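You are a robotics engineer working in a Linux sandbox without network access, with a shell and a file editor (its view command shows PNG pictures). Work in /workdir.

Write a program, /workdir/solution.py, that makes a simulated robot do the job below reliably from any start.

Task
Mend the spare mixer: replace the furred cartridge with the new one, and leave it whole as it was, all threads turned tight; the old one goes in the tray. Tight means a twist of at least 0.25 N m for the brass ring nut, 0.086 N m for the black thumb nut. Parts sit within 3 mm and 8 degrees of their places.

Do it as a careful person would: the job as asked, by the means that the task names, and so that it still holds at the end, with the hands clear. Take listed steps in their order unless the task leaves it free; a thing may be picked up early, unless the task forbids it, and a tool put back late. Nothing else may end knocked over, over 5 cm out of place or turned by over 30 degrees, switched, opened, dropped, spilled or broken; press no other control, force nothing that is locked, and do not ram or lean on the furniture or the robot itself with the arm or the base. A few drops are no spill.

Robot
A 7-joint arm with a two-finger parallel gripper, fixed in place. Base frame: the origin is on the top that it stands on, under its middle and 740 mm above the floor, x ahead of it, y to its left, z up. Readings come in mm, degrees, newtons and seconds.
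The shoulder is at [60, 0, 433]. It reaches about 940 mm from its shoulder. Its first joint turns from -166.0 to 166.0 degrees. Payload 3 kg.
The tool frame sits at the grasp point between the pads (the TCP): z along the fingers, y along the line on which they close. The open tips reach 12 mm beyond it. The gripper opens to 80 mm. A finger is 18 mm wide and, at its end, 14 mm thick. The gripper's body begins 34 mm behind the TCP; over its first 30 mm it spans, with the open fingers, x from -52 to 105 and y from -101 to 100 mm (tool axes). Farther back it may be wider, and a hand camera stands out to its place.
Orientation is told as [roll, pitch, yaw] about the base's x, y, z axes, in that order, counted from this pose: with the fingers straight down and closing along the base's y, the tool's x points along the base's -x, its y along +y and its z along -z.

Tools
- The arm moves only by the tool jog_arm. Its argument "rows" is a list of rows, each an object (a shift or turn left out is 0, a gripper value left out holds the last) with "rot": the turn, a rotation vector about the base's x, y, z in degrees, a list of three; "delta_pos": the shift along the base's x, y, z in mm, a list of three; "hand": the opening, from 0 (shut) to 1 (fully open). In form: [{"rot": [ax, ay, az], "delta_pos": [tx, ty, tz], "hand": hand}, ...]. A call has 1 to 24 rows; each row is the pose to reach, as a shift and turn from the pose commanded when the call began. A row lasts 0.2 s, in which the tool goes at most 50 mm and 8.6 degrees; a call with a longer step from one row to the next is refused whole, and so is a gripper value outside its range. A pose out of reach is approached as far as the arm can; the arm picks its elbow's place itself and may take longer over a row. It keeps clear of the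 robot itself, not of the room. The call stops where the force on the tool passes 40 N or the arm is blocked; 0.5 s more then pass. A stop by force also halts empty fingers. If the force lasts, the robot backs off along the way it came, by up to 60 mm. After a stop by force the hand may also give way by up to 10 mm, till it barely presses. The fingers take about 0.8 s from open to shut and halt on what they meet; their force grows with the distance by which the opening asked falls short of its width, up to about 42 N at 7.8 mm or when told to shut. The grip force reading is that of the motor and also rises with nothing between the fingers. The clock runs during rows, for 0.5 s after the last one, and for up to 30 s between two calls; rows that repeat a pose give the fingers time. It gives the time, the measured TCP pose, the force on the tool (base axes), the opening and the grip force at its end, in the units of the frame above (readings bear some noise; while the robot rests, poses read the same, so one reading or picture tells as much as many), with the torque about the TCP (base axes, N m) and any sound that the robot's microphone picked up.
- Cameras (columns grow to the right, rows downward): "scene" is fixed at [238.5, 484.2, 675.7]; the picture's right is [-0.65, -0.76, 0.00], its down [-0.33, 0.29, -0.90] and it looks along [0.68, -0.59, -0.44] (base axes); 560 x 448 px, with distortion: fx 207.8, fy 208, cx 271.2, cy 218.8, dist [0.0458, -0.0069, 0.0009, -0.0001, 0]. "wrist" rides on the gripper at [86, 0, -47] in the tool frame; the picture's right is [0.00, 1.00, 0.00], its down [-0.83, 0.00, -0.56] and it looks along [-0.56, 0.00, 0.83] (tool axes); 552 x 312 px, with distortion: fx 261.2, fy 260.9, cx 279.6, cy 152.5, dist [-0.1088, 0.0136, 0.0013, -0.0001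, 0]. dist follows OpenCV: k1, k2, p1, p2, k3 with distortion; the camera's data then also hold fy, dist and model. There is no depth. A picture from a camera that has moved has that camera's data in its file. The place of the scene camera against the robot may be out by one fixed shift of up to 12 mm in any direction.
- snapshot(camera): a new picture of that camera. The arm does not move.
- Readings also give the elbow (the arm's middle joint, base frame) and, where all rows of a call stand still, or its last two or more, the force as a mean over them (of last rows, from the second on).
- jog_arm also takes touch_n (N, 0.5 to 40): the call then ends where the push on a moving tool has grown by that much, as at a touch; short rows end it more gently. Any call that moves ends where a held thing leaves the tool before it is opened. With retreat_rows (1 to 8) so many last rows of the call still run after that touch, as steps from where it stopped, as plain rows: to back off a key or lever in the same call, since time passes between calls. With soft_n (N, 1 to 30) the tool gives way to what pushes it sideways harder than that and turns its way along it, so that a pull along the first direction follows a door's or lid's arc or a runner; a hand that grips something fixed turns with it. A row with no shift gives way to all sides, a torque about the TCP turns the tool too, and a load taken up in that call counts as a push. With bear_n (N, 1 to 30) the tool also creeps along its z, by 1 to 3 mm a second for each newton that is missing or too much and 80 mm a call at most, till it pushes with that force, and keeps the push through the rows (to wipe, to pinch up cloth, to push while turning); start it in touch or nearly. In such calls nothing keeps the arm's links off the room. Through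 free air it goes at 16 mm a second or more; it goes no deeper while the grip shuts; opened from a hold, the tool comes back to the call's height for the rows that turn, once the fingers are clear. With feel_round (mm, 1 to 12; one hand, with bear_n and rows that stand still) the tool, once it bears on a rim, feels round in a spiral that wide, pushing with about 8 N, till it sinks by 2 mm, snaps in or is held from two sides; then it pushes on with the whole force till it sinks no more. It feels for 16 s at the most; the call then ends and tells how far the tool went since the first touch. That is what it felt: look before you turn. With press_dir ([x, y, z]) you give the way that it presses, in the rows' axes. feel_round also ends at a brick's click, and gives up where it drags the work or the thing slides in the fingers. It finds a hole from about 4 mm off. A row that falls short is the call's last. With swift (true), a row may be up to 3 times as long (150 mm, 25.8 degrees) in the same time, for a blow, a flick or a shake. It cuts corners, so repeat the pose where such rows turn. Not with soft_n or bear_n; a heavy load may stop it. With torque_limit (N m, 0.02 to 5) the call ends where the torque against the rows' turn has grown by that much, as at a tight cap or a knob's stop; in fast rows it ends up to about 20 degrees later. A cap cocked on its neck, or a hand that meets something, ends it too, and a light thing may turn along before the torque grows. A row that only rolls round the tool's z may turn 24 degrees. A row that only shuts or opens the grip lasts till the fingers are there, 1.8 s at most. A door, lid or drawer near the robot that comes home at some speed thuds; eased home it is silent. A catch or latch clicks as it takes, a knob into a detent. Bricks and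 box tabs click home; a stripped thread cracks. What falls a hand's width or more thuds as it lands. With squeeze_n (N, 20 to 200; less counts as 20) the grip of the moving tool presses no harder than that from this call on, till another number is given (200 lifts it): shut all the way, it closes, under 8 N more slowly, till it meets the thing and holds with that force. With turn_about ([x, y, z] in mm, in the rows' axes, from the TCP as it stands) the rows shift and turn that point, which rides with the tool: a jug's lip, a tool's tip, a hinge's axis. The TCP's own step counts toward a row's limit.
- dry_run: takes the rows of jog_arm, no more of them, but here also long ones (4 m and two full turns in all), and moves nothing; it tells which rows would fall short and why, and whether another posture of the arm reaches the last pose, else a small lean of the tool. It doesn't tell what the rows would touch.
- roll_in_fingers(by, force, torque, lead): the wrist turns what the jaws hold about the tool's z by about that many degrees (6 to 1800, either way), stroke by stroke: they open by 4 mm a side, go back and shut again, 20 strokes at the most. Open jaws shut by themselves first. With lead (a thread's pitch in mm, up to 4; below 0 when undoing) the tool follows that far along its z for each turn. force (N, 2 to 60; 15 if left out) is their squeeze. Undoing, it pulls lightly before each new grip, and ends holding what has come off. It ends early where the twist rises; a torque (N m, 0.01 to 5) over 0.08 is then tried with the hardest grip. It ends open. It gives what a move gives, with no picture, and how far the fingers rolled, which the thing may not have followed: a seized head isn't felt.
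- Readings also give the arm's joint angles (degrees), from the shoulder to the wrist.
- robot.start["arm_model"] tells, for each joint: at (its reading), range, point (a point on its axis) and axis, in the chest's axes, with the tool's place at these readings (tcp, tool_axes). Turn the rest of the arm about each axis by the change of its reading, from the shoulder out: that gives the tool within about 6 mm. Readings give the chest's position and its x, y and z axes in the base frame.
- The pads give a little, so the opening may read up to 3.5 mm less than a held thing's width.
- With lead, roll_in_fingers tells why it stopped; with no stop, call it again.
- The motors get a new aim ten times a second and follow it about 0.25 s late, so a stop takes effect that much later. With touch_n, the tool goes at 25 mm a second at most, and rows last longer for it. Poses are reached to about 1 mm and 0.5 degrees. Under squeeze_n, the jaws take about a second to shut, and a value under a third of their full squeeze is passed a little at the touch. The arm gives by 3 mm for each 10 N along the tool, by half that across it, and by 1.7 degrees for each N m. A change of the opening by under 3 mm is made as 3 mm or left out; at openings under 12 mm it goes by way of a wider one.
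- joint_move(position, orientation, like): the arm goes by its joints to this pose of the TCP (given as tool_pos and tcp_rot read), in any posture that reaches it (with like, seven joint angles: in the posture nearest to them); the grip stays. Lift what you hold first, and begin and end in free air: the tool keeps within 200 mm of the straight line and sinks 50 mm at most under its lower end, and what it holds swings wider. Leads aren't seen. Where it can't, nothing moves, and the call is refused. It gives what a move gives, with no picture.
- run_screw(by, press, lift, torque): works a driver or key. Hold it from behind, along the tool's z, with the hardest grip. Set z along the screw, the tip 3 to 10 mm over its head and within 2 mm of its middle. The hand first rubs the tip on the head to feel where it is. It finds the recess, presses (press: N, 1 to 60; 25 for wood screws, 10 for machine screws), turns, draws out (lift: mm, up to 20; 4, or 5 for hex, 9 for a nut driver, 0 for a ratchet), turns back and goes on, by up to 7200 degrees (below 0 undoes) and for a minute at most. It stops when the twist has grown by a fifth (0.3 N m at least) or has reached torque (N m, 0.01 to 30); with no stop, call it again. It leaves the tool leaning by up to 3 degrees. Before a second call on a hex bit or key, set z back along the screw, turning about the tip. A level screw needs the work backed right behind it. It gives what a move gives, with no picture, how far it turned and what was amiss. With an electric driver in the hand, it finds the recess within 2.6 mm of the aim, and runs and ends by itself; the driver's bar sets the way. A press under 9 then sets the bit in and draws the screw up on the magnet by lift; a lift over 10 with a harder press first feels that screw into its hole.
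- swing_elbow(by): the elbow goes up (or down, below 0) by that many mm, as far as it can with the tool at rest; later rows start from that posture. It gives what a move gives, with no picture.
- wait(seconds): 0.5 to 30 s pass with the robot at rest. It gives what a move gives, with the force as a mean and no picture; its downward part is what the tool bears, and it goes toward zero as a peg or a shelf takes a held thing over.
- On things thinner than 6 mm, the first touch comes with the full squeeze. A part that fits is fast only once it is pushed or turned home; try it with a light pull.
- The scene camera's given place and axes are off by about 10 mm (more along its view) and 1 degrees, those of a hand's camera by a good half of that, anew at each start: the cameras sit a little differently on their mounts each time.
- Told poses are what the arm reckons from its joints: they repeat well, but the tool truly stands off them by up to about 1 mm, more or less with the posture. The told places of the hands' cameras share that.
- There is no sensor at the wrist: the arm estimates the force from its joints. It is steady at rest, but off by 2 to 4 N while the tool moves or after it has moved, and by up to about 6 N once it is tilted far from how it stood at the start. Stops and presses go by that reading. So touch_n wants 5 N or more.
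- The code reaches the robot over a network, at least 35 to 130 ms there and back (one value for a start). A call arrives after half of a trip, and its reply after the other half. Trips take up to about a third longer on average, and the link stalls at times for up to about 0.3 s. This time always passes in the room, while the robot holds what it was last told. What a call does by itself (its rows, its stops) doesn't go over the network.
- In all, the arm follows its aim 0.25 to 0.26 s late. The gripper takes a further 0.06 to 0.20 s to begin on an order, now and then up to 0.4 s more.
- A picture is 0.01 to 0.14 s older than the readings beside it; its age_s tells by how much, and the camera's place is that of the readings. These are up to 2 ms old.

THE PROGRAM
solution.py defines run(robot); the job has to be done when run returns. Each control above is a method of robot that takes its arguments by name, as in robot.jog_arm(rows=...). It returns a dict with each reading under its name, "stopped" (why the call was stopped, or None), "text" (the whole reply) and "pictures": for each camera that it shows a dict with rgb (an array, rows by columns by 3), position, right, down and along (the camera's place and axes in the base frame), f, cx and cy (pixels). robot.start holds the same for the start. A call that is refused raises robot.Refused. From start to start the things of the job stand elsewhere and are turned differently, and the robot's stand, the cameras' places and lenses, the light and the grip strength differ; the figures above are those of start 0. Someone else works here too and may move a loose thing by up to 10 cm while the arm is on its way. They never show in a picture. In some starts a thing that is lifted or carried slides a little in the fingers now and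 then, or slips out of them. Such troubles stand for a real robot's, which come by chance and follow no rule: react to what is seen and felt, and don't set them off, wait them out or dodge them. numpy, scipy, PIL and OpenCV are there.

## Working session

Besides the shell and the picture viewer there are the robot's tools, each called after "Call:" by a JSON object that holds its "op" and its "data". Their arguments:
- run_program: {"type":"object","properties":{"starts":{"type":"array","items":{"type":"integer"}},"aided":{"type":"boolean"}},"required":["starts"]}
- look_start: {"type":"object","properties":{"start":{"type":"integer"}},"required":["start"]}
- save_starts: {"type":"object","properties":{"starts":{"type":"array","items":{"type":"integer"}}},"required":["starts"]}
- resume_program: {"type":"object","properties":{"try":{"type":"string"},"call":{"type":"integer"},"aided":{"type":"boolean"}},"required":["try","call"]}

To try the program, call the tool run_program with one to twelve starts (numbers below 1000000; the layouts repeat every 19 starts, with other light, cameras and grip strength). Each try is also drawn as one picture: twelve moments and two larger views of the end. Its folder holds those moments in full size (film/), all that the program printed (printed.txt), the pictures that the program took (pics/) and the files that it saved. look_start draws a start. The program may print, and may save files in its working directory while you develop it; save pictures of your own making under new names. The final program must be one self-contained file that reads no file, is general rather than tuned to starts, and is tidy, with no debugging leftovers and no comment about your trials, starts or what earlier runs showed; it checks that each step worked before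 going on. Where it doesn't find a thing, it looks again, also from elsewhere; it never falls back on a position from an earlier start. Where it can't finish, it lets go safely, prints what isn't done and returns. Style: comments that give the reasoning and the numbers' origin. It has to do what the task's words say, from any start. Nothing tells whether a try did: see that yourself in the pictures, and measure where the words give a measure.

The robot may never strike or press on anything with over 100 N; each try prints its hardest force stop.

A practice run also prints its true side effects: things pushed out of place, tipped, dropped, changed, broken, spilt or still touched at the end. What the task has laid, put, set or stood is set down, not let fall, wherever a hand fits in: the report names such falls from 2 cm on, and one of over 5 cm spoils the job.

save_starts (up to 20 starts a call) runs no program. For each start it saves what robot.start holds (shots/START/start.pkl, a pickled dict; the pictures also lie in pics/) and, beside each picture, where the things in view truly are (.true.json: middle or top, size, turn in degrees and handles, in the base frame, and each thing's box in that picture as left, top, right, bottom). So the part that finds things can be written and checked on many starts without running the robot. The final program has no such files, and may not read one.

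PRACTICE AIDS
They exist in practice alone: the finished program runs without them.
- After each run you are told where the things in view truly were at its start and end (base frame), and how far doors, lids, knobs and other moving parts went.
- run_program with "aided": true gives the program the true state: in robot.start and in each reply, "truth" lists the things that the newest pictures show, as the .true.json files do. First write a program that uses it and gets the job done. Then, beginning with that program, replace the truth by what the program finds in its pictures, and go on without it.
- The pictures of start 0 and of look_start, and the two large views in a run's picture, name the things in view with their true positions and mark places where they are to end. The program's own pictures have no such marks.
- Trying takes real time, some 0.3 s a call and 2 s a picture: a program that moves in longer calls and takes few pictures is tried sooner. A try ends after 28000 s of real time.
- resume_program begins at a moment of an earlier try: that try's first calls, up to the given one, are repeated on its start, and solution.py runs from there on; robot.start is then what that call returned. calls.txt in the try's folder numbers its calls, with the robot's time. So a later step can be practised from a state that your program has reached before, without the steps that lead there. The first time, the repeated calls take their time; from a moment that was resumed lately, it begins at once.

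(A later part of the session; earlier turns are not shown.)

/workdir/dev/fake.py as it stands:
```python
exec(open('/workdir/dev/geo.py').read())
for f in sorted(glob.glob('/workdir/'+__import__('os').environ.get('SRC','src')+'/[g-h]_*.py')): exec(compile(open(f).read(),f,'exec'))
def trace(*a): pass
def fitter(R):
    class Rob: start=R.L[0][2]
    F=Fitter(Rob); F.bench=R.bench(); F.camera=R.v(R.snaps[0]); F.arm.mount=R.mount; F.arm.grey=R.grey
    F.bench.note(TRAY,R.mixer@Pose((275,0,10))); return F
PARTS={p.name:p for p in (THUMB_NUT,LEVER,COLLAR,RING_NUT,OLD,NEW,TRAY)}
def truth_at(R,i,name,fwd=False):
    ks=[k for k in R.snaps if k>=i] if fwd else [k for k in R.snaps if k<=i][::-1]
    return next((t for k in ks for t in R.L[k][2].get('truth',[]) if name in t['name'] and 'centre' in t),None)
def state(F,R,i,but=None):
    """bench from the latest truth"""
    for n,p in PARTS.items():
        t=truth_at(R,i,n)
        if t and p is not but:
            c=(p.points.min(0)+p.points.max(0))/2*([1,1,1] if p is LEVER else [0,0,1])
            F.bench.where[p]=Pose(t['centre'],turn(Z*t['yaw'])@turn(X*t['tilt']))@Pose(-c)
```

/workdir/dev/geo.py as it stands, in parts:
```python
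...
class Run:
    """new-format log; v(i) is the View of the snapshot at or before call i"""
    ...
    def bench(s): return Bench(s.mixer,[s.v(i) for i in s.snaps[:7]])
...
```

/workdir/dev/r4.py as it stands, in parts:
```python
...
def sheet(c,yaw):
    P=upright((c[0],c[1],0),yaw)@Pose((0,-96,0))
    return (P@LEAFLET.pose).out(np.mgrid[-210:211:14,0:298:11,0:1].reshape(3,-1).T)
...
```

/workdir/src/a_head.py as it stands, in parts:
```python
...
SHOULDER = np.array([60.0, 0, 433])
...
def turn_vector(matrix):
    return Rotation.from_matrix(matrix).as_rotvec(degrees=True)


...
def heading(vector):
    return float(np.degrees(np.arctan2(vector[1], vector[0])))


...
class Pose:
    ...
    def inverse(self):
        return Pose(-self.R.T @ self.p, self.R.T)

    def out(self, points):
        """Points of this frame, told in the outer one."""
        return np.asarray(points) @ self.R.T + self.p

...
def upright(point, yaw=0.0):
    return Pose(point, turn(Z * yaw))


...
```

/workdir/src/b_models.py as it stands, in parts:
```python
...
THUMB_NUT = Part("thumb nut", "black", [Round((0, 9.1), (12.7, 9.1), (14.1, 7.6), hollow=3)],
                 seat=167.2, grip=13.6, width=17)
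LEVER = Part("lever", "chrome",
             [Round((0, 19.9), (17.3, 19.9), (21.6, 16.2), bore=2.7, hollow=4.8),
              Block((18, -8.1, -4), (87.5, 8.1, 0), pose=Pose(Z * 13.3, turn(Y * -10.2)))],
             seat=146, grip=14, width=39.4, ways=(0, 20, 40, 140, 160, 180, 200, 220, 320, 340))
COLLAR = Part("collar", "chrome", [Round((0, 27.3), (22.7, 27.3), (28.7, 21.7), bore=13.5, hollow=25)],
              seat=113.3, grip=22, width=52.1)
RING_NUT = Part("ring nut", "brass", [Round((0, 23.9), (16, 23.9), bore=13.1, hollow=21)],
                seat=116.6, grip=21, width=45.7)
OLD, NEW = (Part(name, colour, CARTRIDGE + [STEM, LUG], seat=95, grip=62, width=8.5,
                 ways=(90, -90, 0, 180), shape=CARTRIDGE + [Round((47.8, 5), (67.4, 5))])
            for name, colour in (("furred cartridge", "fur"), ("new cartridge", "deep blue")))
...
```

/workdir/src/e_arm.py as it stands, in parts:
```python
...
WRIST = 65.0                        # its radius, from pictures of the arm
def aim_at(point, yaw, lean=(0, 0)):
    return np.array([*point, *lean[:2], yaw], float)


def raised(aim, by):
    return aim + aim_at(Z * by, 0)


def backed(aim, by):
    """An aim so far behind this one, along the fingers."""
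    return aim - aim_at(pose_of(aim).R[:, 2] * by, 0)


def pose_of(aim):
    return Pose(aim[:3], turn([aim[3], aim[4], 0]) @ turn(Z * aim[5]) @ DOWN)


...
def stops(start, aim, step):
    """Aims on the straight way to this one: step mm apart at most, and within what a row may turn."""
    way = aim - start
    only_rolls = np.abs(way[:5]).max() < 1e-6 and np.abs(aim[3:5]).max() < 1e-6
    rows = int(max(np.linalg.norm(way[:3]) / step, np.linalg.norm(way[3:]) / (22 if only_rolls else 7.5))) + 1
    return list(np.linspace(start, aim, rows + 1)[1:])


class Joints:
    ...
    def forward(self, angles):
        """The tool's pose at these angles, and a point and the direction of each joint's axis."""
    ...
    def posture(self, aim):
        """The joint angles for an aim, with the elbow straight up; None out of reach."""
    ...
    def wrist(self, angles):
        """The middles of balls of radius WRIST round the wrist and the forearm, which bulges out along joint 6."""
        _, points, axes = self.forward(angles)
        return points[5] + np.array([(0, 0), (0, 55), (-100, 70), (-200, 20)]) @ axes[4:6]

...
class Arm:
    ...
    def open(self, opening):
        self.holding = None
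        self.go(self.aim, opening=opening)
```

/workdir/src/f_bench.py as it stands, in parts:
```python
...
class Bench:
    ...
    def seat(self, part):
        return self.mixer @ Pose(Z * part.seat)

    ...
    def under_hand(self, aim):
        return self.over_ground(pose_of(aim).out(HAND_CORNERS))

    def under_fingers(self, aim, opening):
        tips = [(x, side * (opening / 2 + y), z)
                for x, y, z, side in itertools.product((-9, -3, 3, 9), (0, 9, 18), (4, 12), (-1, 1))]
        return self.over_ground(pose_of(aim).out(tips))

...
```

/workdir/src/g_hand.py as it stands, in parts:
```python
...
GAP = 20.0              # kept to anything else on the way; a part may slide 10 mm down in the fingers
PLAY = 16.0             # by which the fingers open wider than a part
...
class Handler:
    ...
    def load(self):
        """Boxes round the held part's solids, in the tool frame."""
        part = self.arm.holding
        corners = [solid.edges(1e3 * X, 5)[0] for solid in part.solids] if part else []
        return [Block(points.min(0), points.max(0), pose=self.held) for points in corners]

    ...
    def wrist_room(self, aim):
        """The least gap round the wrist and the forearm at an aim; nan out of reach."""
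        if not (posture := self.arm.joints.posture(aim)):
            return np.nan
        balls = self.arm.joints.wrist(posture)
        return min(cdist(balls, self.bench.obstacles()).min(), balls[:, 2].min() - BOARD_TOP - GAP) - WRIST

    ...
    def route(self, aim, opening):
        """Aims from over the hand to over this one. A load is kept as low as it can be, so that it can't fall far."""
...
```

View /workdir/v/pm.png

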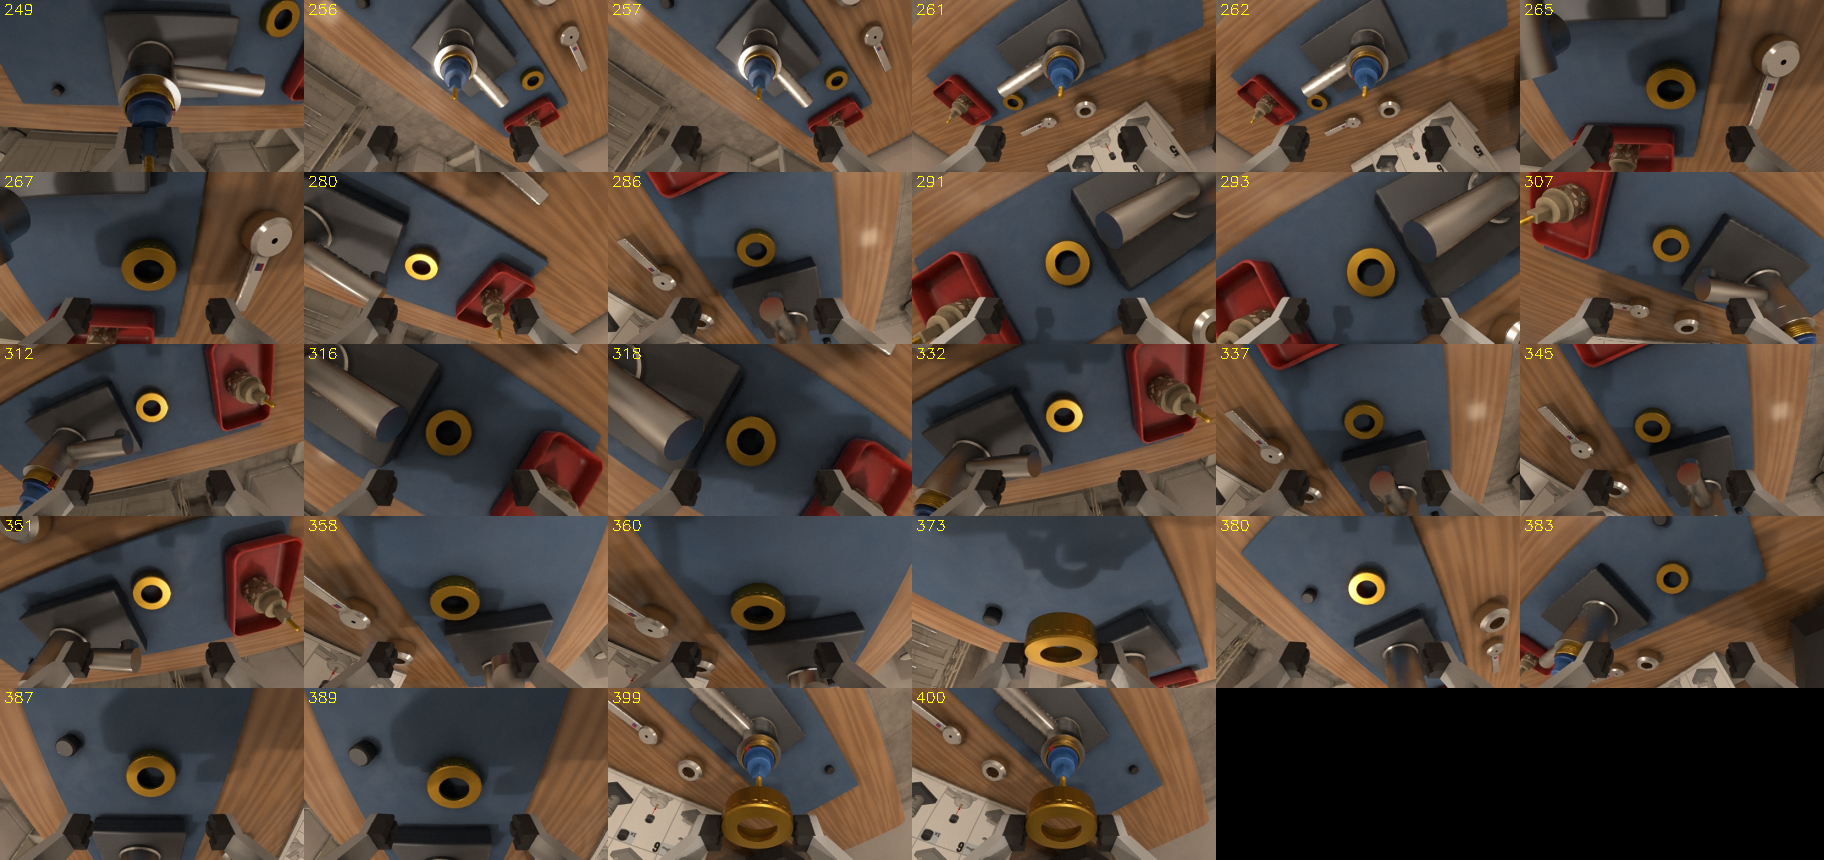

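```bash
cd /workdir && grep -n "def grips" -A42 src/*.py | cut -d- -f3- ; grep -n "wrist_room\|\.posture(\|joints\.wrist" src/*.py; sed -n 470,567p src/g_hand.py; cat dev/replay.py
```

```text
src/b_models.py:90:def grips(part, pose):
    """The ways to hold a part as it lies: (point, the hand's yaws, width). All but the first are makeshifts."""
    yaws = heading(pose.R[:, 2]) + np.array([0, 180]) if 20 < pose.tilt < 160 else pose.yaw + np.array(part.ways)
    if pose.tilt < 45 or LUG in part.solids:
        yield pose.out(Z * part.grip), yaws, part.width
    else:       # upside down it is taken high, where the hand can swing farthest to turn it over
        yield pose.out(-5 * Z if pose.tilt > 160 and part in (COLLAR, RING_NUT) else part.middle), yaws, part.width
    if LUG in part.solids:          # by its body
        yield pose.out(part.middle), yaws if pose.tilt > 20 else range(0, 360, 15), 2 * part.radius
    elif 60 < pose.tilt < 120:      # by its ends, above its hollow
        yield pose.out(part.middle) + Z * (part.radius - 5), yaws + 90, 2 * part.middle[2]
    elif part is LEVER and pose.tilt < 90:      # by its handle
        yield pose.out([55, 0, 17]), pose.yaw + np.array([0, 180]), 16


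def finger_solids(opening):
    half = opening / 2
    boxes = [((-10, -0.5, -10), (10, 15, 13)), ((-12, 8, -22), (12, 24, -10)), ((-12, 14, -40), (12, 32, -22))]
    return [Block(*np.sort([(x, side * (half + y), z) for x, y, z in box], axis=0))
            for box in boxes for side in (-1, 1)]
src/e_arm.py:97:        angles = self.posture(aim)
src/e_arm.py:193:        posture, goal = self.joints.posture(aim), pose_of(aim)
src/e_arm.py:205:        angles, posture, aim = self.reply["joint angles"], self.joints.posture(self.aim), self.aim
src/g_hand.py:229:    def wrist_room(self, aim):
src/g_hand.py:231:        if not (posture := self.arm.joints.posture(aim)):
src/g_hand.py:233:        balls = self.arm.joints.wrist(posture)
src/g_hand.py:239:                and all(self.wrist_room(stop) > GAP for stop in (aim, backed(aim, 55))))
src/g_hand.py:263:            while self.wrist_room(stop) < GAP:
        tilt, swing = self.righting(part, self.held)
        # A lever that lands on its tip will lie down backward from there. That takes room, and so does tipping over.
        lead = 55 * self.nose_down(aim_at((0, 0, 0), 0, swing * Y))
        margin, pushes = (45, [WIDE]) if lead or by_its_ends(self.held) else (margin, [])
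        rim = circle(part.radius + margin)
        spots = [(cost, spot) for cost, spot in spots if np.all(bench.levels(spot + rim) == spot[2])]
        yaws = [(abs(angle) / 10, self.yaw_to_fit(self.held) + angle) for angle in range(-180, 180, 30)]
        options = [(cost + turned + abs(wrap(yaw - easy_yaw(spot) + 20)) / 30 + 2 * tip, spot, yaw, tip)
                   for cost, spot in spots for turned, yaw in yaws for tip in tips]
        best, aim = np.inf, None
        for cost, spot, yaw, tip in sorted(options, key=first):
            if cost > best:
                break
            lean = swing * towards(yaw + 90) - tip * towards(heading(spot - SHOULDER) + 90)
            attitude = pose_of(aim_at(spot, yaw, lean)).R @ self.held.R
            rest = part.resting(attitude, spot + lead * at_height(attitude[:, 2], 0))
            option = aim_of(rest @ self.held.inverse(), easy_yaw(spot))
            drop = max(0, -bench.under_fingers(option, WIDE))       # where the fingertips land first
            option = raised(option, drop)
            near = pose_of(option).into(obstacles[np.abs(obstacles - spot).max(1) < 150])
            ends = [aim_at(at_height(option[:3] - by * attitude[:, 2], spot[2] + 20), option[5]) for by in pushes]
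            gap = min(*(bench.gap(stop, obstacles, width + PLAY) for stop in (option, *ends)),
                      *(block.distance(near) * 8 / margin for block in load))
            cost += 2 * max(0, GAP - gap) + 5 * drop
            if cost < best and (swing or tilt > 160 or self.overwound(self.held)):
                cost += 40 * (not self.gets_to(self.next_grip(option, rest), WIDE, obstacles))
            if (cost < best and gap > 6 and drop < 9 and bench.under_hand(option) > 3
                    and self.reaches(option) and not self.arm.joints.awkward(option)
                    and all(bench.gap(raised(option, by), obstacles, width, load) > 6 for by in range(30, 160, 25))):
                best, aim = cost, option
        trace("put", part.name, aim, best)
        return aim

    def nose_down(self, aim):
        """Whether the hand holds the lever, and so that at this aim it would land on its tip."""
        return self.arm.holding is LEVER and not by_its_ends(self.held) and (pose_of(aim) @ self.held).R[2, 0] < -0.3

    def lay_flat(self):
        """Roll the lever down over its tip, on which it has landed. It turns in the fingers as they straighten."""
        arm, start = self.arm, self.arm.aim
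        level = self.bench.level(start[:3])
        pose = arm.pose @ self.held
        tip = min(pose.out(LEVER.points), key=lambda point: point[2])
        hinge = np.cross(pose.R[:, 2], Z)
        hinge *= pose.tilt / np.linalg.norm(hinge)
        arc = tip - Z + turn(np.linspace(0 * hinge, hinge, 30)) @ (start[:3] - tip)
        arc[:, 2] = np.maximum(arc[:, 2], level + LEVER.grip)
        way = [aim_at(point, start[5], start[3:5] * (point - arc[-1])[2] / max(np.ptp(arc[:, 2]), 1)) for point in arc]
        arm.follow([stop for a, b in zip([start] + way, way) for stop in stops(a, b, 6)], touch_n=22)
        self.held = arm.pose.inverse() @ LEVER.resting(turn(hinge) @ pose.R, at_height(arm.aim, level))

    def put_down(self, spots, margin=8, tips=(0,), into=None):
        """Stand the held part on one of these spots, going by touch for the last bit, and let go."""
        arm, bench, part = self.arm, self.bench, self.arm.holding
        for _ in range(2):
            aim = self.set_down_aim(spots, margin, tips)
            if aim is None and into:
                raise Trouble(f"the hand can't reach into the {into.name}")
            if aim is None:         # it goes back to where it lay, to be taken another way
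                aim = self.taken_at
                arm.barred.append(aim)
            self.travel(raised(aim, 45))
            if self.check_hold():
                break
        if into and apart(self.confirm(into).p, bench.where[into].p) > 2 * margin:
            self.missed = into
            raise Setback(f"the {into.name} has been moved")
        arm.feel(raised(aim, -2 - 3 * self.nose_down(aim)), step=2, force=6)
        if self.nose_down(aim):
            self.lay_flat()
        pose = arm.pose @ self.held
        middle = pose.out(part.middle)
        attitude = turn(Z * pose.yaw) if pose.tilt < 20 else pose.R
        bench.note(part, part.resting(attitude, at_height(middle, bench.level(middle))))
        trace("down", part.name, arm.at - aim, arm.force[2], bench.where[part].p)
        if by_its_ends(self.held):
            self.tip_over(part)
        self.let_go()
        arm.open(WIDE)

    def tip_over(self, part):
        """Open the fingers and, with one of them against its top, tip the part over onto its foot.

        The finger rises as it pushes. Otherwise its friction would hold the part down, and that would only slide.
        """
        arm, pose = self.arm, self.bench.where[part]
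        push, half = -towards(heading(pose.R[:, 2])), part.middle[2]
        start = aim_at(at_height(arm.aim, pose.out(part.middle)[2] + part.radius / 4 + 12), arm.aim[5])
        arm.open(WIDE)
        for leg in (0 * push, push * (WIDE / 2 - half - 2), push * (WIDE / 2 + 2 * half) + Z * 0.8 * part.radius):
            if arm.feel(start + aim_at(leg, 0), step=4) > 3:
                break

    def let_go(self):
        """Open the fingers and draw them off what they held."""
        arm, self.held = self.arm, None
        arm.open(max(arm.opening, arm.width + PLAY))
        arm.go(backed(arm.aim, 50), step=15)
exec(open('/workdir/dev/fake.py').read())
import time
# replay a whole logged run offline to get the exact bench state at its end
class Stop(Exception): pass
def replay(run,upto):
    L=Run(run).L; n=[0]
    class Rob:
        start=L[0][2]
        class Refused(Exception): pass
        def __getattr__(s,name):
            def call(**kw):
                n[0]+=1
                if n[0]>upto: raise Stop
                a,k,r=L[n[0]]; assert a==name,(n,a,name)
                if isinstance(r,str): raise Rob.Refused(r)
                return r
            return call
    keep=[]; init=Fitter.__init__
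    def ini(s,r): init(s,r); keep.append(s)
    Fitter.__init__=ini
    try: globals()['run'](Rob())
    except Stop: pass
    Fitter.__init__=init
    return keep[0]
```

```bash
cd /workdir && sed -n 1,215p src/h_job.py; cat > dev/r6.py <<'E'
import pickle,numpy as np
D=pickle.load(open('/tmp/light.pkl','rb'))
for k,(st,rec,leaf) in D.items():
    for i,n,kw,r in rec:
        if r['stopped'] and 'force' in r['stopped'] and 'touch_n' not in kw: print(k,i,n,{a:b for a,b in kw.items() if a!='rows'},len(kw.get('rows',[])),np.round(kw['rows'][-1]['delta_pos']) if 'rows' in kw else '',np.round(r['tool_pos']),r['opening'],r['stopped'][:90])
E
python dev/r6.py
```

```text
# ------------------------------------------------------------------- the job

STROKE = 240.0          # of the wrist's 328 degrees
THREAD = 1100.0         # both nuts go three turns and a little from catching to tight
PITCH = {THUMB_NUT: 0.7, RING_NUT: 1.5}
TIGHT = {THUMB_NUT: 0.086, RING_NUT: 0.25}
PUSH = 31.0             # push fits take up to 25 N, and the force reading is up to 4 N off


class Fitter(Handler):
    """The work on the mixer."""

    def __init__(self, robot):
        super().__init__(robot)
        self.felt = []

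    # ---- the mixer's axis

    def feel_axis(self):
        """A grip on something fast pulls the hand onto its middle, along the line on which the fingers close."""
        tool = self.arm.pose
        self.felt.append((tool.R[:2, 1], tool.R[:2, 1] @ tool.p[:2]))
        trace("felt", self.arm.at[5], tool.R[:2, 1] @ (tool.p - self.bench.mixer.p)[:2], self.on_axis(0) - self.bench.mixer.p, "q3", self.arm.reply["joint angles"][2], self.arm.opening)

    def on_axis(self, z):
        """A point of the mixer's axis: the last grips decide, and the pictures where they leave it open."""
        lines = self.felt[-10:] + [(0.3 * way, 0.3 * way @ self.bench.mixer.p[:2]) for way in np.eye(2)]
        return at_height(np.linalg.lstsq(*map(np.array, zip(*lines)), rcond=None)[0], z)

    def go_over_mixer(self, aim, opening=None):
        """Travel to an aim over the mixer, and check that the mixer is still there."""
        self.travel(aim, opening)
        pose = self.confirm(MIXER)
        if apart(pose.p, self.on_axis(0)) > 3 or abs(wrap(pose.yaw - self.bench.mixer.yaw)) > 2:
            self.missed = MIXER
            raise Setback("the mixer has shifted")

    def see_on_mixer(self, part, attitudes):
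        """The likeness and pose of a part on the mixer, in its seat or caught higher up, from two sides."""
        bench, views = self.bench, []
        for yaw in sorted((easiest(bench.mixer.yaw + angle, bench.mixer.p) for angle in (-45, 60)),
                          key=lambda yaw: abs(yaw - self.arm.aim[5])):
            self.go_over_mixer(aim_at(self.on_axis(CLEAR + 10), yaw), WIDE)
            views.append(self.arm.look())
        others = bench.things(part)
        guesses = [Pose(self.on_axis(z), bench.mixer.R @ attitude)
                   for z in np.arange(part.seat, entry(part) + 3, 6) for attitude in attitudes]
        pose, score = max((fit_pose(views, part.solids, guess, (12, 8, 5, 3, 2), (3, 3, 3), (3, 3, 5), others)
                           for guess in guesses), key=second)
        if pose.tilt > 6:
            pose, score = best_near(views, part, pose, others)
        trace("seated", part.name, score, [painted(view, part, pose) for view in views], pose.p - bench.seat(part).p, pose.tilt, wrap(pose.yaw - bench.mixer.yaw))
        return score * max(painted(view, part, pose) for view in views), pose

    # ---- taking apart

    def grip_aim(self, part, yaw):
        """The aim for a part on the mixer. For a grip below LOWEST, the hand swings the palm off the stud."""
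        z = self.bench.where[part].p[2] + part.grip
        if z < LOWEST and part not in PITCH:
            return aim_at(self.on_axis(z), yaw, 40 * towards(yaw + 90))
        return aim_at(self.on_axis(max(z, LOWEST)), yaw)

    def grip_in_place(self, part, yaw):
        """Shut the fingers on a part that is on the mixer."""
        arm, aim = self.arm, self.grip_aim(part, yaw)
        self.go_over_mixer(raised(aim, max(30, CLEAR - aim[2])), part.width + PLAY)
        arm.go(raised(aim, 25))
        self.close_on(part, aim, part.width)
        self.feel_axis()
        self.held.p = arm.pose.into(self.on_axis(self.bench.where[part].p[2]))

    def twist(self, part, angle):
        """One stroke with a nut, following its thread. Tells whether it ran to its end."""
        arm = self.arm
        rows = int(abs(angle) / 20) + 1
        way = aim_at(Z * max(PITCH[part] * angle / 360, LOWEST - 0.5 - arm.aim[2]), angle)
        if done := arm.follow([arm.aim + way * row / rows for row in range(1, rows + 1)]):
            self.feel_axis()
        return done

    def regrip(self, part, yaw):
        arm = self.arm
        arm.open(part.width + 12)
        arm.go(self.grip_aim(part, arm.aim[5]))
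        arm.go(self.grip_aim(part, yaw))
        arm.shut(part, part.width)
        self.feel_axis()

    def comes_off(self):
        """A light pull: 3 mm are 10 N if the nut is on its thread, and the hand then stays behind."""
        arm = self.arm
        aim, before = arm.aim, arm.at[2]
        arm.go(raised(aim, before + 3 - aim[2]), step=1.6)
        loose = arm.at[2] - before > 1.8
        trace("pull", before - aim[2], arm.at[2] - before, arm.force[2])
        arm.go(aim)
        return loose

    def unscrew(self, part):
        start = easy_yaw(self.bench.mixer.p) - STROKE / 2
        self.grip_in_place(part, start)
        for stroke in range(1, 11):
            self.twist(part, STROKE)
            if stroke * STROKE > THREAD / 2 and self.comes_off():
                return
            self.regrip(part, start)
            foot = self.on_axis(part.seat + PITCH[part] * min(stroke * STROKE, THREAD) / 360)
            self.held = self.arm.pose.inverse() @ upright(foot, start)
        raise Setback(f"the {part.name} doesn't come off its thread")

    def take_off(self, part):
        """Take a part off the mixer and lift it clear."""
        arm, pose = self.arm, self.bench.where[part]
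        if part in PITCH:
            self.unscrew(part)
        else:
            self.grip_in_place(part, easiest(pose.yaw + part.ways[0], pose.p))
        aim = np.r_[self.on_axis(arm.aim[2]), arm.aim[3:]]
        if not (arm.go(raised(aim, 20), step=2.5) and arm.go(raised(aim, entry(part) + 25 - pose.p[2]), step=8)):
            raise Setback(f"the {part.name} is stuck")

    def in_line(self, part):
        """Whether a part sits on the mixer so that it can be drawn off along the axis."""
        pose = self.bench.where[part]
        return self.bench.on_mixer(part) and pose.tilt < 20 and apart(pose.out(Z * part.grip), self.on_axis(0)) < 6

    def take(self, part):
        """Get a part into the fingers, wherever it is."""
        if self.in_line(part):
            self.take_off(part)
        else:
            self.pick(part)

    def remove(self, part):
        """See to it that a part is off the mixer and out of its way."""
        bench = self.bench
        if BODY[0].distance(bench.mixer.into(bench.where[part].out(part.points) * (1, 1, 0))) < 40:
            self.take(part)
            self.put_down(self.free_spots())
            self.confirm(part)

    def discard(self, part):
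        """Stand a part in the tray, from the mixer or from wherever it has got to."""
        if not self.in_line(part):
            self.stand_ready(part)
        tray = self.locate(TRAY)
        spots = [(np.hypot(x, y) / 5, at_height(tray.out([x, y, 0]), tray.p[2] + TRAY_FLOOR))
                 for x in range(-12, 13, 6) for y in range(-36, 37, 12)]
        self.take(part)
        self.put_down(spots, margin=3, tips=(0, 6, 12, 18), into=TRAY)
        self.confirm(part)

    # ---- building up

    def stand_ready(self, part):
        """Get a part upright in a place where the hand can take it as the mixer needs it."""
        for _ in range(2 * TRIES):      # turning it over takes two grips
            if self.ready(part, self.get_at(part)[0]):
                return
            self.pick(part)
            self.put_down(self.free_spots())
            if self.locate(part).tilt > 160:        # the same grip would only end the same way
                self.arm.barred.append(self.taken_at)
        raise Trouble(f"the {part.name} won't stand upright")

    def lower_on(self, part, yaw, foot):
        """Lower the held part along the mixer's axis till its foot is at this height, or the palm at the stud.

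        The fits have about 1 mm of play. Where it lands on a rim instead, it is lifted and
        tried a little turned and aside, first across the fingers, where it is known least.
        """
        arm = self.arm

        def aim(height, x=0, y=0, angle=0):
            aim = aim_at(self.on_axis(height), yaw + angle)
            aim[:3] += pose_of(aim).R @ ([x, y, 0] - self.held.p)
            return raised(aim, max(0, LOWEST - aim[2]))

        self.go_over_mixer(aim(entry(part) + 25))
        straight = self.check_hold()
        for aside in ((0, 0, 0), (0.7, 0, 0), (-0.7, 0, 0), (0, 0.7, 3), (0, -0.7, -3), (1.4, 0, -2), (-1.4, 0, 2),
                      (0, 0, 6), (0, 0, -6), (2.2, 0, 0), (-2.2, 0, 0)):
            if not straight:
                raise Setback(f"the {part.name} sits askew in the fingers")
            arm.feel(aim(entry(part) + 5, *aside), step=4)
            arm.settle(arm.aim)
            arm.feel(aim(foot - 2, *aside), step=2)
            if arm.at[2] > aim(foot + 2)[2]:
                straight = self.check_hold()
            trace("lower", part.name, aside, (arm.pose @ self.held).p[2], arm.reply["contact_force"], arm.at - aim(foot, *aside))
            if arm.at[2] < aim(foot + 2)[2] + 0.5:
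                self.bench.note(part, self.bench.seat(part))
                return
            arm.go(aim(entry(part) + 8, *aside), step=8)
            straight = self.check_hold()
        raise Setback(f"the {part.name} doesn't go on")

    def press(self):
        """Push down, ever harder up to PUSH, till the hand sinks no more; then ease off."""
        arm, zero = self.arm, self.arm.force[2]
        for _ in range(15):
            # The robot stops at 40 N in all, and the arm gives 3 mm for each 10 N.
            before, lack = arm.at[2], min(PUSH + zero - arm.force[2], 37 - np.linalg.norm(arm.force))
            if not arm.go(raised(arm.aim, -min(7, 0.3 * lack)), step=2) or (lack < 3 and before - arm.at[2] < 0.3):
                break
            trace("press", arm.at[2], arm.aim[2], arm.reply["contact_force"], arm.reply.get("heard"))
        arm.go(raised(arm.aim, arm.at[2] - arm.aim[2]))

    def push_in_cartridge(self, yaw):
        """Its seal bites 14 mm over the seat. Where the lug then stops on the rim, a small turn finds the notch."""
        arm = self.arm
        self.lower_on(NEW, yaw, NEW.seat + 16)
040_start1002 551 jog_arm {} 7 [  0.   0. -13.] [466. 384.  34.] 20.8 stopped in row 7: the force on the tool passed its limit at 51 N (the readings are from af
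040_start1002 662 jog_arm {} 6 [  0.   0. -12.] [488. 381.  36.] 20.8 stopped in row 5: the force on the tool passed its limit at 54 N (the readings are from af
059_start1043 209 jog_arm {} 21 [ 78.  -6. -60.] [229. 638.  64.] 39.6 stopped in row 20: the force on the tool passed its limit at 48 N (the readings are from a
059_start1043 210 jog_arm {} 21 [  0.   0. -41.] [230. 638.  62.] 39.6 stopped in row 10: the force on the tool passed its limit at 42 N (the readings are from a
059_start1053 238 jog_arm {} 8 [  0.   0. -15.] [173. 412.  13.] 39.3 stopped in row 8: the force on the tool passed its limit at 40 N (the readings are from af
060_start1043 336 jog_arm {} 1 [0. 0. 0.] [282. 271.  35.] 47.0 stopped in row 1: the force on the tool passed its limit at 40 N (the readings are from af
061_start1083 185 jog_arm {} 9 [ 22. 109. -90.] [485. 290. 127.] 16.7 stopped in row 9: the force on the tool passed its limit at 40 N (the readings are from af
```

```bash
cd /workdir && cat > dev/r7.py <<'E'
import sys
for run in sys.argv[1:]:
    C=[l.split() for l in open(f'runs/{run}/calls.txt')]
    T=[0]+[float(c[1]) for c in C]
    print(run)
    R=[i for i,c in enumerate(C) if c[3]=='roll_in_fingers']
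    print(' '.join((f'\n[{C[i][0]}]' if C[i][3]=='snapshot' and C[i-1][3]!='snapshot' else '')+{'jog_arm':'','snapshot':'S','joint_move':'J','roll_in_fingers':'R'}[C[i][3]]+f'{T[i+1]-T[i]:.1f}' for i in range(R[0]-75,R[0]+45)))
E
python dev/r7.py 063_start241 063_start239 063_start243
cat > /tmp/e.py <<'E'
import sys
sys.path.insert(0,'/workdir/dev'); from ed import ed
ed('e','''    def posture(self, aim):
        """The joint angles for an aim, with the elbow straight up; None out of reach."""
        goal, bearing = pose_of(aim), heading(aim[:3] - SHOULDER)
        angles = np.array([bearing, 15, 0, 130, 0, 55, bearing - aim[5]])
        moving = [0, 1, 3, 4, 5, 6]
''','''    def posture(self, aim, before=None):
        """The joint angles for an aim; None out of reach.

        The elbow is straight up, unless the arm comes by a row from the angles before. It then
        turns its joints as little as it can, which swings the elbow aside as the hand turns.
        """
        goal, bearing = pose_of(aim), heading(aim[:3] - SHOULDER)
        angles = np.array(before or [bearing, 15, 0, 130, 0, 55, bearing - aim[5]], float)
        moving = [joint for joint in range(7) if before or joint != 2]
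''')
ed('g','''    def wrist_room(self, aim):
        """The least gap round the wrist and the forearm at an aim; nan out of reach."""
        if not (posture := self.arm.joints.posture(aim)):
''','''    def wrist_room(self, posture):
        """The least gap round the wrist and the forearm in a posture; nan if there is none."""
        if not posture:
''',
'''all(self.wrist_room(stop) > GAP for stop in (aim, backed(aim, 55))))''',
'''all(self.wrist_room(self.arm.joints.posture(stop)) > GAP for stop in (aim, backed(aim, 55))))''',
'''        way = np.array(way)
        for stop in way:
''','''        way, posture = np.array(way), list(arm.reply["joint angles"])
        for stop in way:
''',
'''            while self.wrist_room(stop) < GAP:
''','''            while self.wrist_room(posture := arm.joints.posture(stop, posture) or arm.joints.posture(stop)) < GAP:
''',
'''            aim = raised(aim, max(0, floor - pose_of(aim).out([(-9, 0, 12), (9, 0, 12)])[:, 2].min()))
            ledge = max(0, 1 - bench.under_fingers(aim, width + PLAY))      # like the board's edge
            aim = raised(aim, ledge)
            if ledge > 11 or bench.under_hand(aim) < 2.5:
''','''            tips = pose_of(aim).out([(-9, 0, 12), (9, 0, 12)])[:, 2].min()
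            aim = raised(aim, max(0, floor - tips))
            ledge = max(0, 1 - bench.under_fingers(aim, width + PLAY))      # like the board's edge
            aim, bite = raised(aim, ledge), own[:, 2].max() - max(floor, tips) - ledge
            if ledge > 11 or min(bite, bench.under_hand(aim)) < 2.5:
''')
E
python /tmp/e.py; sed -n 1,88p src/b_models.py; cat dev/n4.py dev/n3c.py; ls /tmp/*.pkl
```

```text
063_start241
2.3 2.8 0.8 1.4 1.4 1.3 1.2 1.0 0.8 0.9 
[200]S0.1 1.1 1.2 1.4 4.7 0.8 
[206]S0.1 S0.2 3.9 0.8 
[210]S0.1 S0.1 4.5 1.4 
[214]S0.1 0.9 
[216]S0.1 1.3 2.2 2.0 1.6 5.6 2.6 J2.3 0.8 
[225]S0.1 S0.1 2.1 1.0 1.0 1.1 5.4 2.1 3.3 1.0 0.8 1.5 0.8 2.8 1.9 3.3 1.0 0.8 2.8 1.7 3.3 1.0 0.8 2.8 1.7 3.2 1.1 0.8 2.8 1.4 3.4 1.0 0.8 2.8 1.7 3.8 1.0 0.8 2.0 1.8 R31.3 0.8 1.4 2.3 J2.1 0.8 
[271]S0.1 S0.2 3.9 0.8 
[275]S0.1 S0.1 4.8 1.4 
[279]S0.1 0.8 
[281]S0.2 1.3 1.0 1.1 1.0 2.2 1.7 1.6 4.6 0.8 
[291]S0.1 S0.2 2.1 1.0 1.0 1.0 5.5 2.0 
[299]S0.1 1.5 1.4 1.4 2.8 1.4 1.0 0.9 0.8 0.8 1.2
063_start239
2.1 1.0 1.0 1.0 3.0 0.7 1.4 1.2 1.2 1.1 1.2 0.8 0.7 
[198]S0.1 1.2 1.2 1.3 2.2 0.8 
[204]S0.1 S0.1 3.8 0.8 
[208]S0.1 S0.1 5.3 1.4 
[212]S0.1 0.8 
[214]S0.0 1.3 2.2 1.7 1.6 5.5 1.6 J2.8 0.8 
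[223]S0.1 S0.1 2.0 5.5 2.2 3.2 1.0 0.7 1.0 0.8 2.8 1.8 3.2 1.4 0.8 2.9 1.7 3.1 1.4 0.8 2.8 1.9 3.3 1.0 0.7 2.8 1.7 3.7 1.0 0.8 2.7 1.7 3.9 1.0 0.8 1.9 1.4 R38.2 0.8 1.3 2.4 J2.6 0.8 
[266]S0.0 S0.1 3.9 0.7 
[270]S0.1 S0.1 5.0 1.4 
[274]S0.1 0.8 
[276]S0.0 1.4 0.9 1.0 1.0 2.2 1.8 1.6 3.5 0.8 
[286]S0.1 S0.1 2.1 1.0 1.0 1.0 5.3 2.0 1.0 1.4 1.3 2.7 1.2 0.8 1.2 1.3 2.7 0.7 
[304]S0.1
063_start243
1.0 1.1 1.0 2.9 0.8 1.4 1.3 1.2 1.2 1.2 0.9 0.8 
[203]S0.1 1.2 1.0 1.4 2.7 0.8 
[209]S0.2 S0.1 3.9 0.9 
[213]S0.1 S0.1 5.2 1.4 
[217]S0.1 0.9 
[219]S0.1 1.3 1.1 2.2 1.4 1.5 5.6 1.5 J1.9 0.8 
[229]S0.1 S0.2 2.1 5.4 2.0 3.3 1.0 0.9 1.0 0.8 2.9 1.7 3.3 1.0 0.8 2.8 1.5 3.2 1.0 0.9 2.8 1.7 3.3 1.0 0.8 2.9 1.7 3.8 1.2 0.9 2.8 1.9 3.8 1.0 0.8 2.1 1.7 R12.2 0.8 1.5 2.4 J1.7 0.8 
[272]S0.2 S0.1 3.9 0.8 
[276]S0.2 S0.1 4.6 1.4 
[280]S0.2 0.8 
[282]S0.1 1.4 1.1 1.0 1.0 2.3 1.4 1.6 3.8 0.8 
[292]S0.1 S0.2 2.2 1.0 1.0 1.1 5.4 2.0 1.1 1.4 1.3 2.9 1.4 1.2 0.9 0.8 0.8 1.2 1.5


# ---------------------------------------------------------------- the things
# Sizes are measured from pictures. The mixer's frame has its origin on the table under
# the axis of the body and x along the spout; a part's frame has it in the part's foot.

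def lifted(solids, z):
    """The same solids, z higher."""
    solids = [copy.copy(solid) for solid in solids]
    for solid in solids:
        solid.pose = Pose(Z * z) @ solid.pose
    return solids


BOARD_TOP = 10.0
BOARD = Block((-260, -100, 0), (320, 100, BOARD_TOP), blunt=8)
BODY = [Block((-53.4, -59.1, BOARD_TOP), (104.9, 59.1, 34.6), blunt=3),
        Round((34.6, 29.2), (36, 27.2), (113.3, 27.3)),
        Round((20, 11.2), (117.4, 11.2), pose=Pose(Z * 67.2, turn(Y * 78.5)))]
NECK = Round((113.3, 20.8), (124.8, 20.8), bore=18.4)
NOZZLE = Round((64, 10), (80, 10), pose=Pose(104 * X))
TRAY_FLOOR = 4.0
LEAFLET = Block((-210, 0, -40), (210, 297, 0), pose=Pose(Z * 7, turn(X * 60)))      # an A3 sheet on an easel


def hull_points(solids):
    """Points along the solids' edges and down their round sides."""
    points = [solid.edges(1e3 * towards(yaw), 6)[0] for solid in solids for yaw in (0, 45, 90, 135)]
    return np.unique(np.vstack(points).round(1), axis=0)


class Part:
    """A loose thing. The first solid of its shape is its bulk.

    colour names its paint (see View.paint) and seat the height of its foot in the mixer.
    The fingers take it with the TCP grip above its foot and then read width. ways are
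    the hand's yaws against the part in which they can. shape is what to look for, if
    not all of its solids.
    """

    def __init__(self, name, colour, solids, seat=0.0, grip=0.0, width=0.0, ways=range(0, 360, 15), shape=None):
        self.name, self.colour, self.solids = name, colour, solids
        self.seat, self.grip, self.width, self.ways = seat, grip, width, ways
        self.shape = shape or solids
        self.points, self.bulk = hull_points(solids), self.shape[0].edges(1e3 * X, 1)[0]
        self.middle = 27 * Z if LUG in solids else ((self.bulk.min(0) + self.bulk.max(0)) / 2).round(1)
        self.radius = np.ptp(self.bulk[:, :2], axis=0).min() / 2
        self.span = np.linalg.norm(self.points - self.middle, axis=1).max()

    def resting(self, attitude, spot):
        """Its pose in this attitude with its middle over spot and its lowest point at spot's height."""
        return Pose(at_height(spot - attitude @ self.middle, spot[2] - np.min(self.points @ attitude[2])),
                    attitude)


CARTRIDGE = [Round((0, 17.3), (35.7, 17.3)), Round((35.7, 12.7), (47.8, 12.7)), Round((67.4, 2.4), (80, 2.4))]
STEM = Block((-4.6, -4, 47.8), (4.6, 4, 67.4))
LUG = Block((16.8, -2.7, 21), (20.6, 2.7, 31.5))

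STUD_TIP = 175.0
LOWEST = STUD_TIP - 34 + 0.2        # of the TCP over the stud, since the palm is 34 mm behind it

THUMB_NUT = Part("thumb nut", "black", [Round((0, 9.1), (12.7, 9.1), (14.1, 7.6), hollow=3)],
                 seat=167.2, grip=13.6, width=17)
LEVER = Part("lever", "chrome",
             [Round((0, 19.9), (17.3, 19.9), (21.6, 16.2), bore=2.7, hollow=4.8),
              Block((18, -8.1, -4), (87.5, 8.1, 0), pose=Pose(Z * 13.3, turn(Y * -10.2)))],
             seat=146, grip=14, width=39.4, ways=(0, 20, 40, 140, 160, 180, 200, 220, 320, 340))
COLLAR = Part("collar", "chrome", [Round((0, 27.3), (22.7, 27.3), (28.7, 21.7), bore=13.5, hollow=25)],
              seat=113.3, grip=22, width=52.1)
RING_NUT = Part("ring nut", "brass", [Round((0, 23.9), (16, 23.9), bore=13.1, hollow=21)],
                seat=116.6, grip=21, width=45.7)
OLD, NEW = (Part(name, colour, CARTRIDGE + [STEM, LUG], seat=95, grip=62, width=8.5,
                 ways=(90, -90, 0, 180), shape=CARTRIDGE + [Round((47.8, 5), (67.4, 5))])
            for name, colour in (("furred cartridge", "fur"), ("new cartridge", "deep blue")))
TRAY = Part("tray", "red",
            [Block(*np.sort([side * np.array([x, y, 0]), (38 * side, 64.4 * side, 27.6)], axis=0))
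             for x, y in ((35.5, -64.4), (-38, 62)) for side in (-1, 1)],
            shape=[Block((-38, -64.4, 4.3), (38, 64.4, 27.6), blunt=12), Block((-25, -50, 0), (25, 50, 5))])
MIXER = Part("mixer", "slate", BODY + [NECK, NOZZLE], shape=BODY)
GREY = COLLAR, LEVER, THUMB_NUT
WHOLE = BODY + [solid for part in GREY for solid in lifted(part.solids, part.seat)]


def entry(part):
    """The height at which a part's foot meets the mixer: the neck for a cartridge, else the stud."""
    return NECK.z[-1] if LUG in part.solids else STUD_TIP

"""n4.py KIND [filter]: run get_at chain on cached cases (dev/n3c.py)"""
exec(open('/workdir/dev/n3.py').read().split('def one(')[0])
PARTS['mixer']=MIXER
def setup(f):
    st,board,to_edge,L,C=pickle.load(open(f,'rb'))
    class Rob: start=st
    class B2(Bench):
        def map_table(s,v): return to_edge>0
        def find_leaflet(s,v): return Pose(*L)
    F=Fitter(Rob); F.bench=B2(Pose(*board),[]); return F,C
def case(F,c):
    F.bench.where={PARTS[n]:Pose(*w) for n,w in c[1].items()}; return PARTS[c[0]]
def one(f):
    F,C=setup(f); out=''
    for i,c in enumerate(C): out+=' '*(i>0 and c[0]!=C[i-1][0])+chain(F,case(F,c))
    return f[-7:-4]+' '+out
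if __name__=='__main__':
    c=collections.Counter()
    for s in Pool(2).imap(one,sorted(glob.glob(f'/workdir/dev/cases/{sys.argv[1]}*'))): print(s,flush=True); c.update(''.join(s.split()[1:]))
    print(sorted(c.items()))
"""parts that have rolled against something: can get_at reach them?  n3.py KIND RUNS"""
exec(open('/workdir/dev/fake.py').read())
from multiprocessing import Pool
import time,collections
def chain(F,part):
    B=F.bench
    for k in range(6):
        if F.grasp(part): return str(k)
        n=F.nudge(part)
        if not n: return 'X'*(k==0) or 'Y'
        d=(n[1]-n[0])[:3]; B.note(part,Pose(d*(1-6/np.linalg.norm(d)))@B.where[part])
        p=B.where[part]; m=p.out(part.middle); B.note(part,part.resting(p.R,at_height(m,np.nan_to_num(B.level(m)))))
    return 'L'
def one(run):
    kind=sys.argv[1]
    R=Run(run); F=fitter(R); B=F.bench; rng=np.random.default_rng(int(run[9:])); out=[]; CASES=[]
    t=truth_at(R,R.snaps[0],'new'); B.note(NEW,upright(at_height(np.array(t['centre']),B.level(np.array(t['centre']))),0))
    for part,tilts in ((THUMB_NUT,(90,90,90,0,180)),(LEVER,(0,180)),(COLLAR,(0,90,180)),(RING_NUT,(0,90)),(OLD,(90,90,90))):
        res=''
        def hit(pose):
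            for i,(S,pl) in enumerate(B.things(part)+[([BOARD],B.board)]):
                if any(s.holds(pl.into(pose.out(part.points)+.3*Z)).any() for s in S):
                    return 'leaf' if S[0] is LEAFLET else 'board' if S[0] is BOARD else 'stand' if S is STAND else 'tray' if S is TRAY.solids else 'mixer' if S is MIXER.solids else 'part'
        for tilt in tilts:
            for tries in range(300):
                p=R.mixer.out(rng.uniform([-160,-130,0],[200,160,0])); d=towards(rng.uniform(0,360))
                pose=part.resting(turn(Z*rng.uniform(0,360))@turn(X*tilt),at_height(p,np.nan_to_num(B.level(p))))
                if hit(pose) or B.inland(p)<10: continue
                h=None
                for step in (10,1):
                  for k in range(60):
                    m=pose.out(part.middle)+d*step; z=np.nan_to_num(B.levels(pose.out(part.points))).max()
                    nxt=part.resting(pose.R,at_height(m,min(z,pose.out(part.points)[:,2].min())))
                    if h:=hit(nxt): break
                    pose=nxt
                if h==kind and (B.inland(pose.out(part.middle)+circle(15))>0).any() and (kind!='leaf' or B.fixed[1][1].into(pose.p)[1]<20): break
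            else: res+='-'; continue
            B.note(part,pose); CASES.append((part.name,{q.name:(w.p,w.R) for q,w in B.where.items()})); res+='c'
        out.append(res)
        B.note(part,B.seat(part)); p=part
        aim=F.grip_aim(p,easiest(B.mixer.yaw,B.mixer.p)); F.held=pose_of(aim).inverse()@B.where[p]; F.arm.holding,F.arm.width=p,p.width
        B.note(p,pose_of(F.set_down_aim(F.free_spots(),8,(0,)))@F.held); F.arm.holding=None
    L=B.fixed[1][1]; st={k:v for k,v in R.L[0][2].items() if k!='pictures'}
    pickle.dump((st,(B.board.p,B.board.R),B.to_edge,(L.p,L.R),CASES),open(f'/workdir/dev/cases/{kind}_{run}.pkl','wb'))
    return run+' '+' '.join(out)
if __name__=='__main__':
    c=collections.Counter()
    for s in Pool(2).imap(one,sys.argv[2:]): print(s,flush=True); c.update(''.join(s.split()[1:]))
    print(sorted(c.items()))
/tmp/light.pkl
```

```bash
cd /workdir && ls dev/cases | cut -d_ -f1 | uniq -c; cat > solution.py <<'E'
def run(robot):
    print(robot.start["text"])
    r = robot.snapshot(camera="wrist")
    print([(t["name"], t.get("centre"), t.get("yaw"), t.get("tilt")) for t in r.get("truth", []) if "ring" in t["name"]])
E
cat > dev/r8.py <<'E'
"""the 247 carry, planned by SRC: true forearm gap along the route"""
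exec(open('/workdir/dev/r4.py').read().split("if __name__")[0])
exec(open('/workdir/dev/fake.py').read())
import time
run=next(k for k in D if int(k[9:])%19==0 and k[:3] in('047','061','054','060')); R=Run(run); F=fitter(R); B=F.bench; J=F.arm.joints
def sim(q,aims):
    q=np.array(q,float); out=[]
    for a in aims:
        goal=pose_of(a)
        for _ in range(3):
            tool,points,axes=J.forward(q); miss=np.r_[goal.p-tool.p,turn_vector(goal.R@tool.R.T)]
            q=q+np.linalg.lstsq(np.c_[np.radians(np.cross(axes,tool.p-points)),axes].T,miss,rcond=1e-4)[0]
        out.append(q)
    return out
B.where[NEW]=B.seat(NEW); B.where[LEVER]=upright((395,42,10),45); B.where[COLLAR]=upright((576,330,10),0); B.where[THUMB_NUT]=upright((534,372,10),0); B.where[OLD]=upright((663,393,14),45)
a0=aim_at((523,544,23),135,(9,9)); B.where[RING_NUT]=upright((523,544,0),0)
F.held=pose_of(a0).inverse()@B.where[RING_NUT]; F.arm.holding=RING_NUT; F.arm.aim=backed(a0,40)
F.arm.reply={**F.arm.reply,'joint angles':J.posture(F.arm.aim)}
t=time.process_time(); way=[F.arm.aim]+F.route(aim_at((523,446,67),-31,(-6,-10)),46); print('cpu',time.process_time()-t)
aims=[s for a,b in zip(way,way[1:]) for s in stops(a,b,36)]; Q=sim(F.arm.reply['joint angles'],aims); S=sheet((181,380),27)
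print('z  ',np.array(aims)[:,2]); print('q3 ',np.array(Q)[:,2]); print('gap',np.array([cdist(J.wrist(q),S).min()-WRIST for q in Q]))
E
SRC=old/src_062 python dev/r8.py; python dev/r8.py
```

```text
      6 board
     19 leaf
      6 mixer
cpu 0.20330212000000003
z   [62. 62. 72. 72. 72. 72. 72. 72. 72. 72. 62. 62. 62. 62. 62. 62. 62. 62. 62. 62. 62. 62. 62. 62. 62. 62. 62. 62.]
q3  [  0.  -4.  -9. -10. -12. -13. -14. -16. -17. -18. -19. -20. -21. -23. -24. -25. -26. -27. -28. -29. -30. -31. -32. -33. -34. -35. -38. -40.]
gap [ 50.  33.  19.  19.  19.  18.  18.  18.  17.  17.  13.  13.  13.  13.  13.  13.  13.  13.  13.  14.  14.  14.  14.  14.  15.  15.  -5. -23.]
cpu 0.25955138999999994
z   [ 62.  62.  92.  92.  92.  92. 102. 102. 102. 102. 102. 102. 102. 102. 102. 102. 102. 102. 102. 102. 102. 102. 102. 102. 102. 102. 132. 152.]
q3  [  0.  -4. -10. -11. -12. -13. -15. -16. -18. -19. -20. -21. -23. -24. -25. -26. -27. -29. -30. -31. -32. -33. -34. -35. -36. -37. -42. -47.]
gap [50. 33. 27. 26. 26. 25. 30. 29. 29. 29. 29. 29. 28. 28. 28. 28. 28. 28. 29. 29. 29. 29. 29. 29. 29. 30. 29. 27.]
```

Call:
{"op": "resume_program", "data": {"try": "063_start241", "call": 265, "aided": true}}

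```text
start 241: the program ran to its end; ended at 508 s after 1 calls; force stops 1, the hardest at 40 N; side effects: none; picture: runs/065_start241/film.png
truly, at the start (base frame, mm): new cartridge middle [571.0, 394.0, 40.0], turned -156.0 degrees; chrome tap lever middle [349.0, 363.0, 161.0], turned 45.0 degrees; chrome collar middle [325.0, 339.0, 127.0], turned 45.0 degrees; black thumb nut middle [325.0, 339.0, 174.0], turned 45.0 degrees; tray top [520.0, 534.0, 14.0], turned 45.0 degrees; spare mixer middle [347.0, 362.0, 67.0], turned 45.0 degrees
truly, at the end (base frame, mm): new cartridge middle [326.0, 341.0, 135.0], turned 45.0 degrees; chrome tap lever middle [140.0, 408.0, 15.0], turned 45.0 degrees; brass ring nut middle [325.0, 340.0, 125.0], turned 150.0 degrees; chrome collar middle [392.0, 492.0, 24.0], turned 45.0 degrees; black thumb nut middle [42.0, 395.0, 7.0], turned -7.0 degrees; furred cartridge middle [520.0, 537.0, 54.0], turned 45.0 degrees; tray top [520.0, 534.0, 14.0], turned 45.0 degrees; spare mixer middle [347.0, 362.0, 67.0], turned 45.0 degrees; tap parts board middle [346.0, 361.0, 5.0], turned 45.0 degrees; tray middle [520.0, 534.0, 24.0], turned 45.0 degrees; tap leaflet middle [192.0, 702.0, 133.0], turned 62.0 degrees
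time_s: 507.9
tool_pos: [324.7, 339.6, 141.7]
tcp_rot: [0.0, -0.2, 24.9]
contact_force: [0.1, -0.5, -2.1]
mean force: [0.14, -0.55, -2.12]
ft_torque: [0.12, 0.07, 0.02]
opening: 69.0
grip_force: 0.2
joint angles: [82.6, 21.3, -23.9, 147.2, 33.4, 15.4, 2.8]
elbow: [117.0, 178.9, 700.1]
chest position: [-0.1, -0.1, 432.9]
chest axes: [[1.0, 0.0, 0.0], [0.0, 1.0, 0.0], [0.0, 0.0, 1.0]]
stops so far: 1, the hardest at 40 N
fingers rolled: 241.0
strokes: 4
stopped: the twist at the wrist rose to the torque asked for
[('brass ring nut', [325.0, 340.0, 125.0], 150.0, 0)]
```

```bash
cd /workdir && cat > solution.py <<'E'
def run(robot):
    def ring():
        r = robot.snapshot(camera="wrist")
        return [(t["name"][:10], t.get("yaw")) for t in r.get("truth", []) if "ring" in t["name"] or "mixer" in t["name"]]
    print(ring())
    r = robot.jog_arm(rows=[{"hand": 0}] * 3)
    print("shut", r["ft_torque"], r["grip_force"], ring())
    for _ in range(6):
        r = robot.jog_arm(rows=[{"rot": [0, 0, -1]}, {"rot": [0, 0, -2]}, {"rot": [0, 0, -2]}])
        print(r["tcp_rot"][2], r["ft_torque"][2], r.get("heard"), ring())
    robot.jog_arm(rows=[{"hand": 1}])
E
```

```text
(no output)
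```

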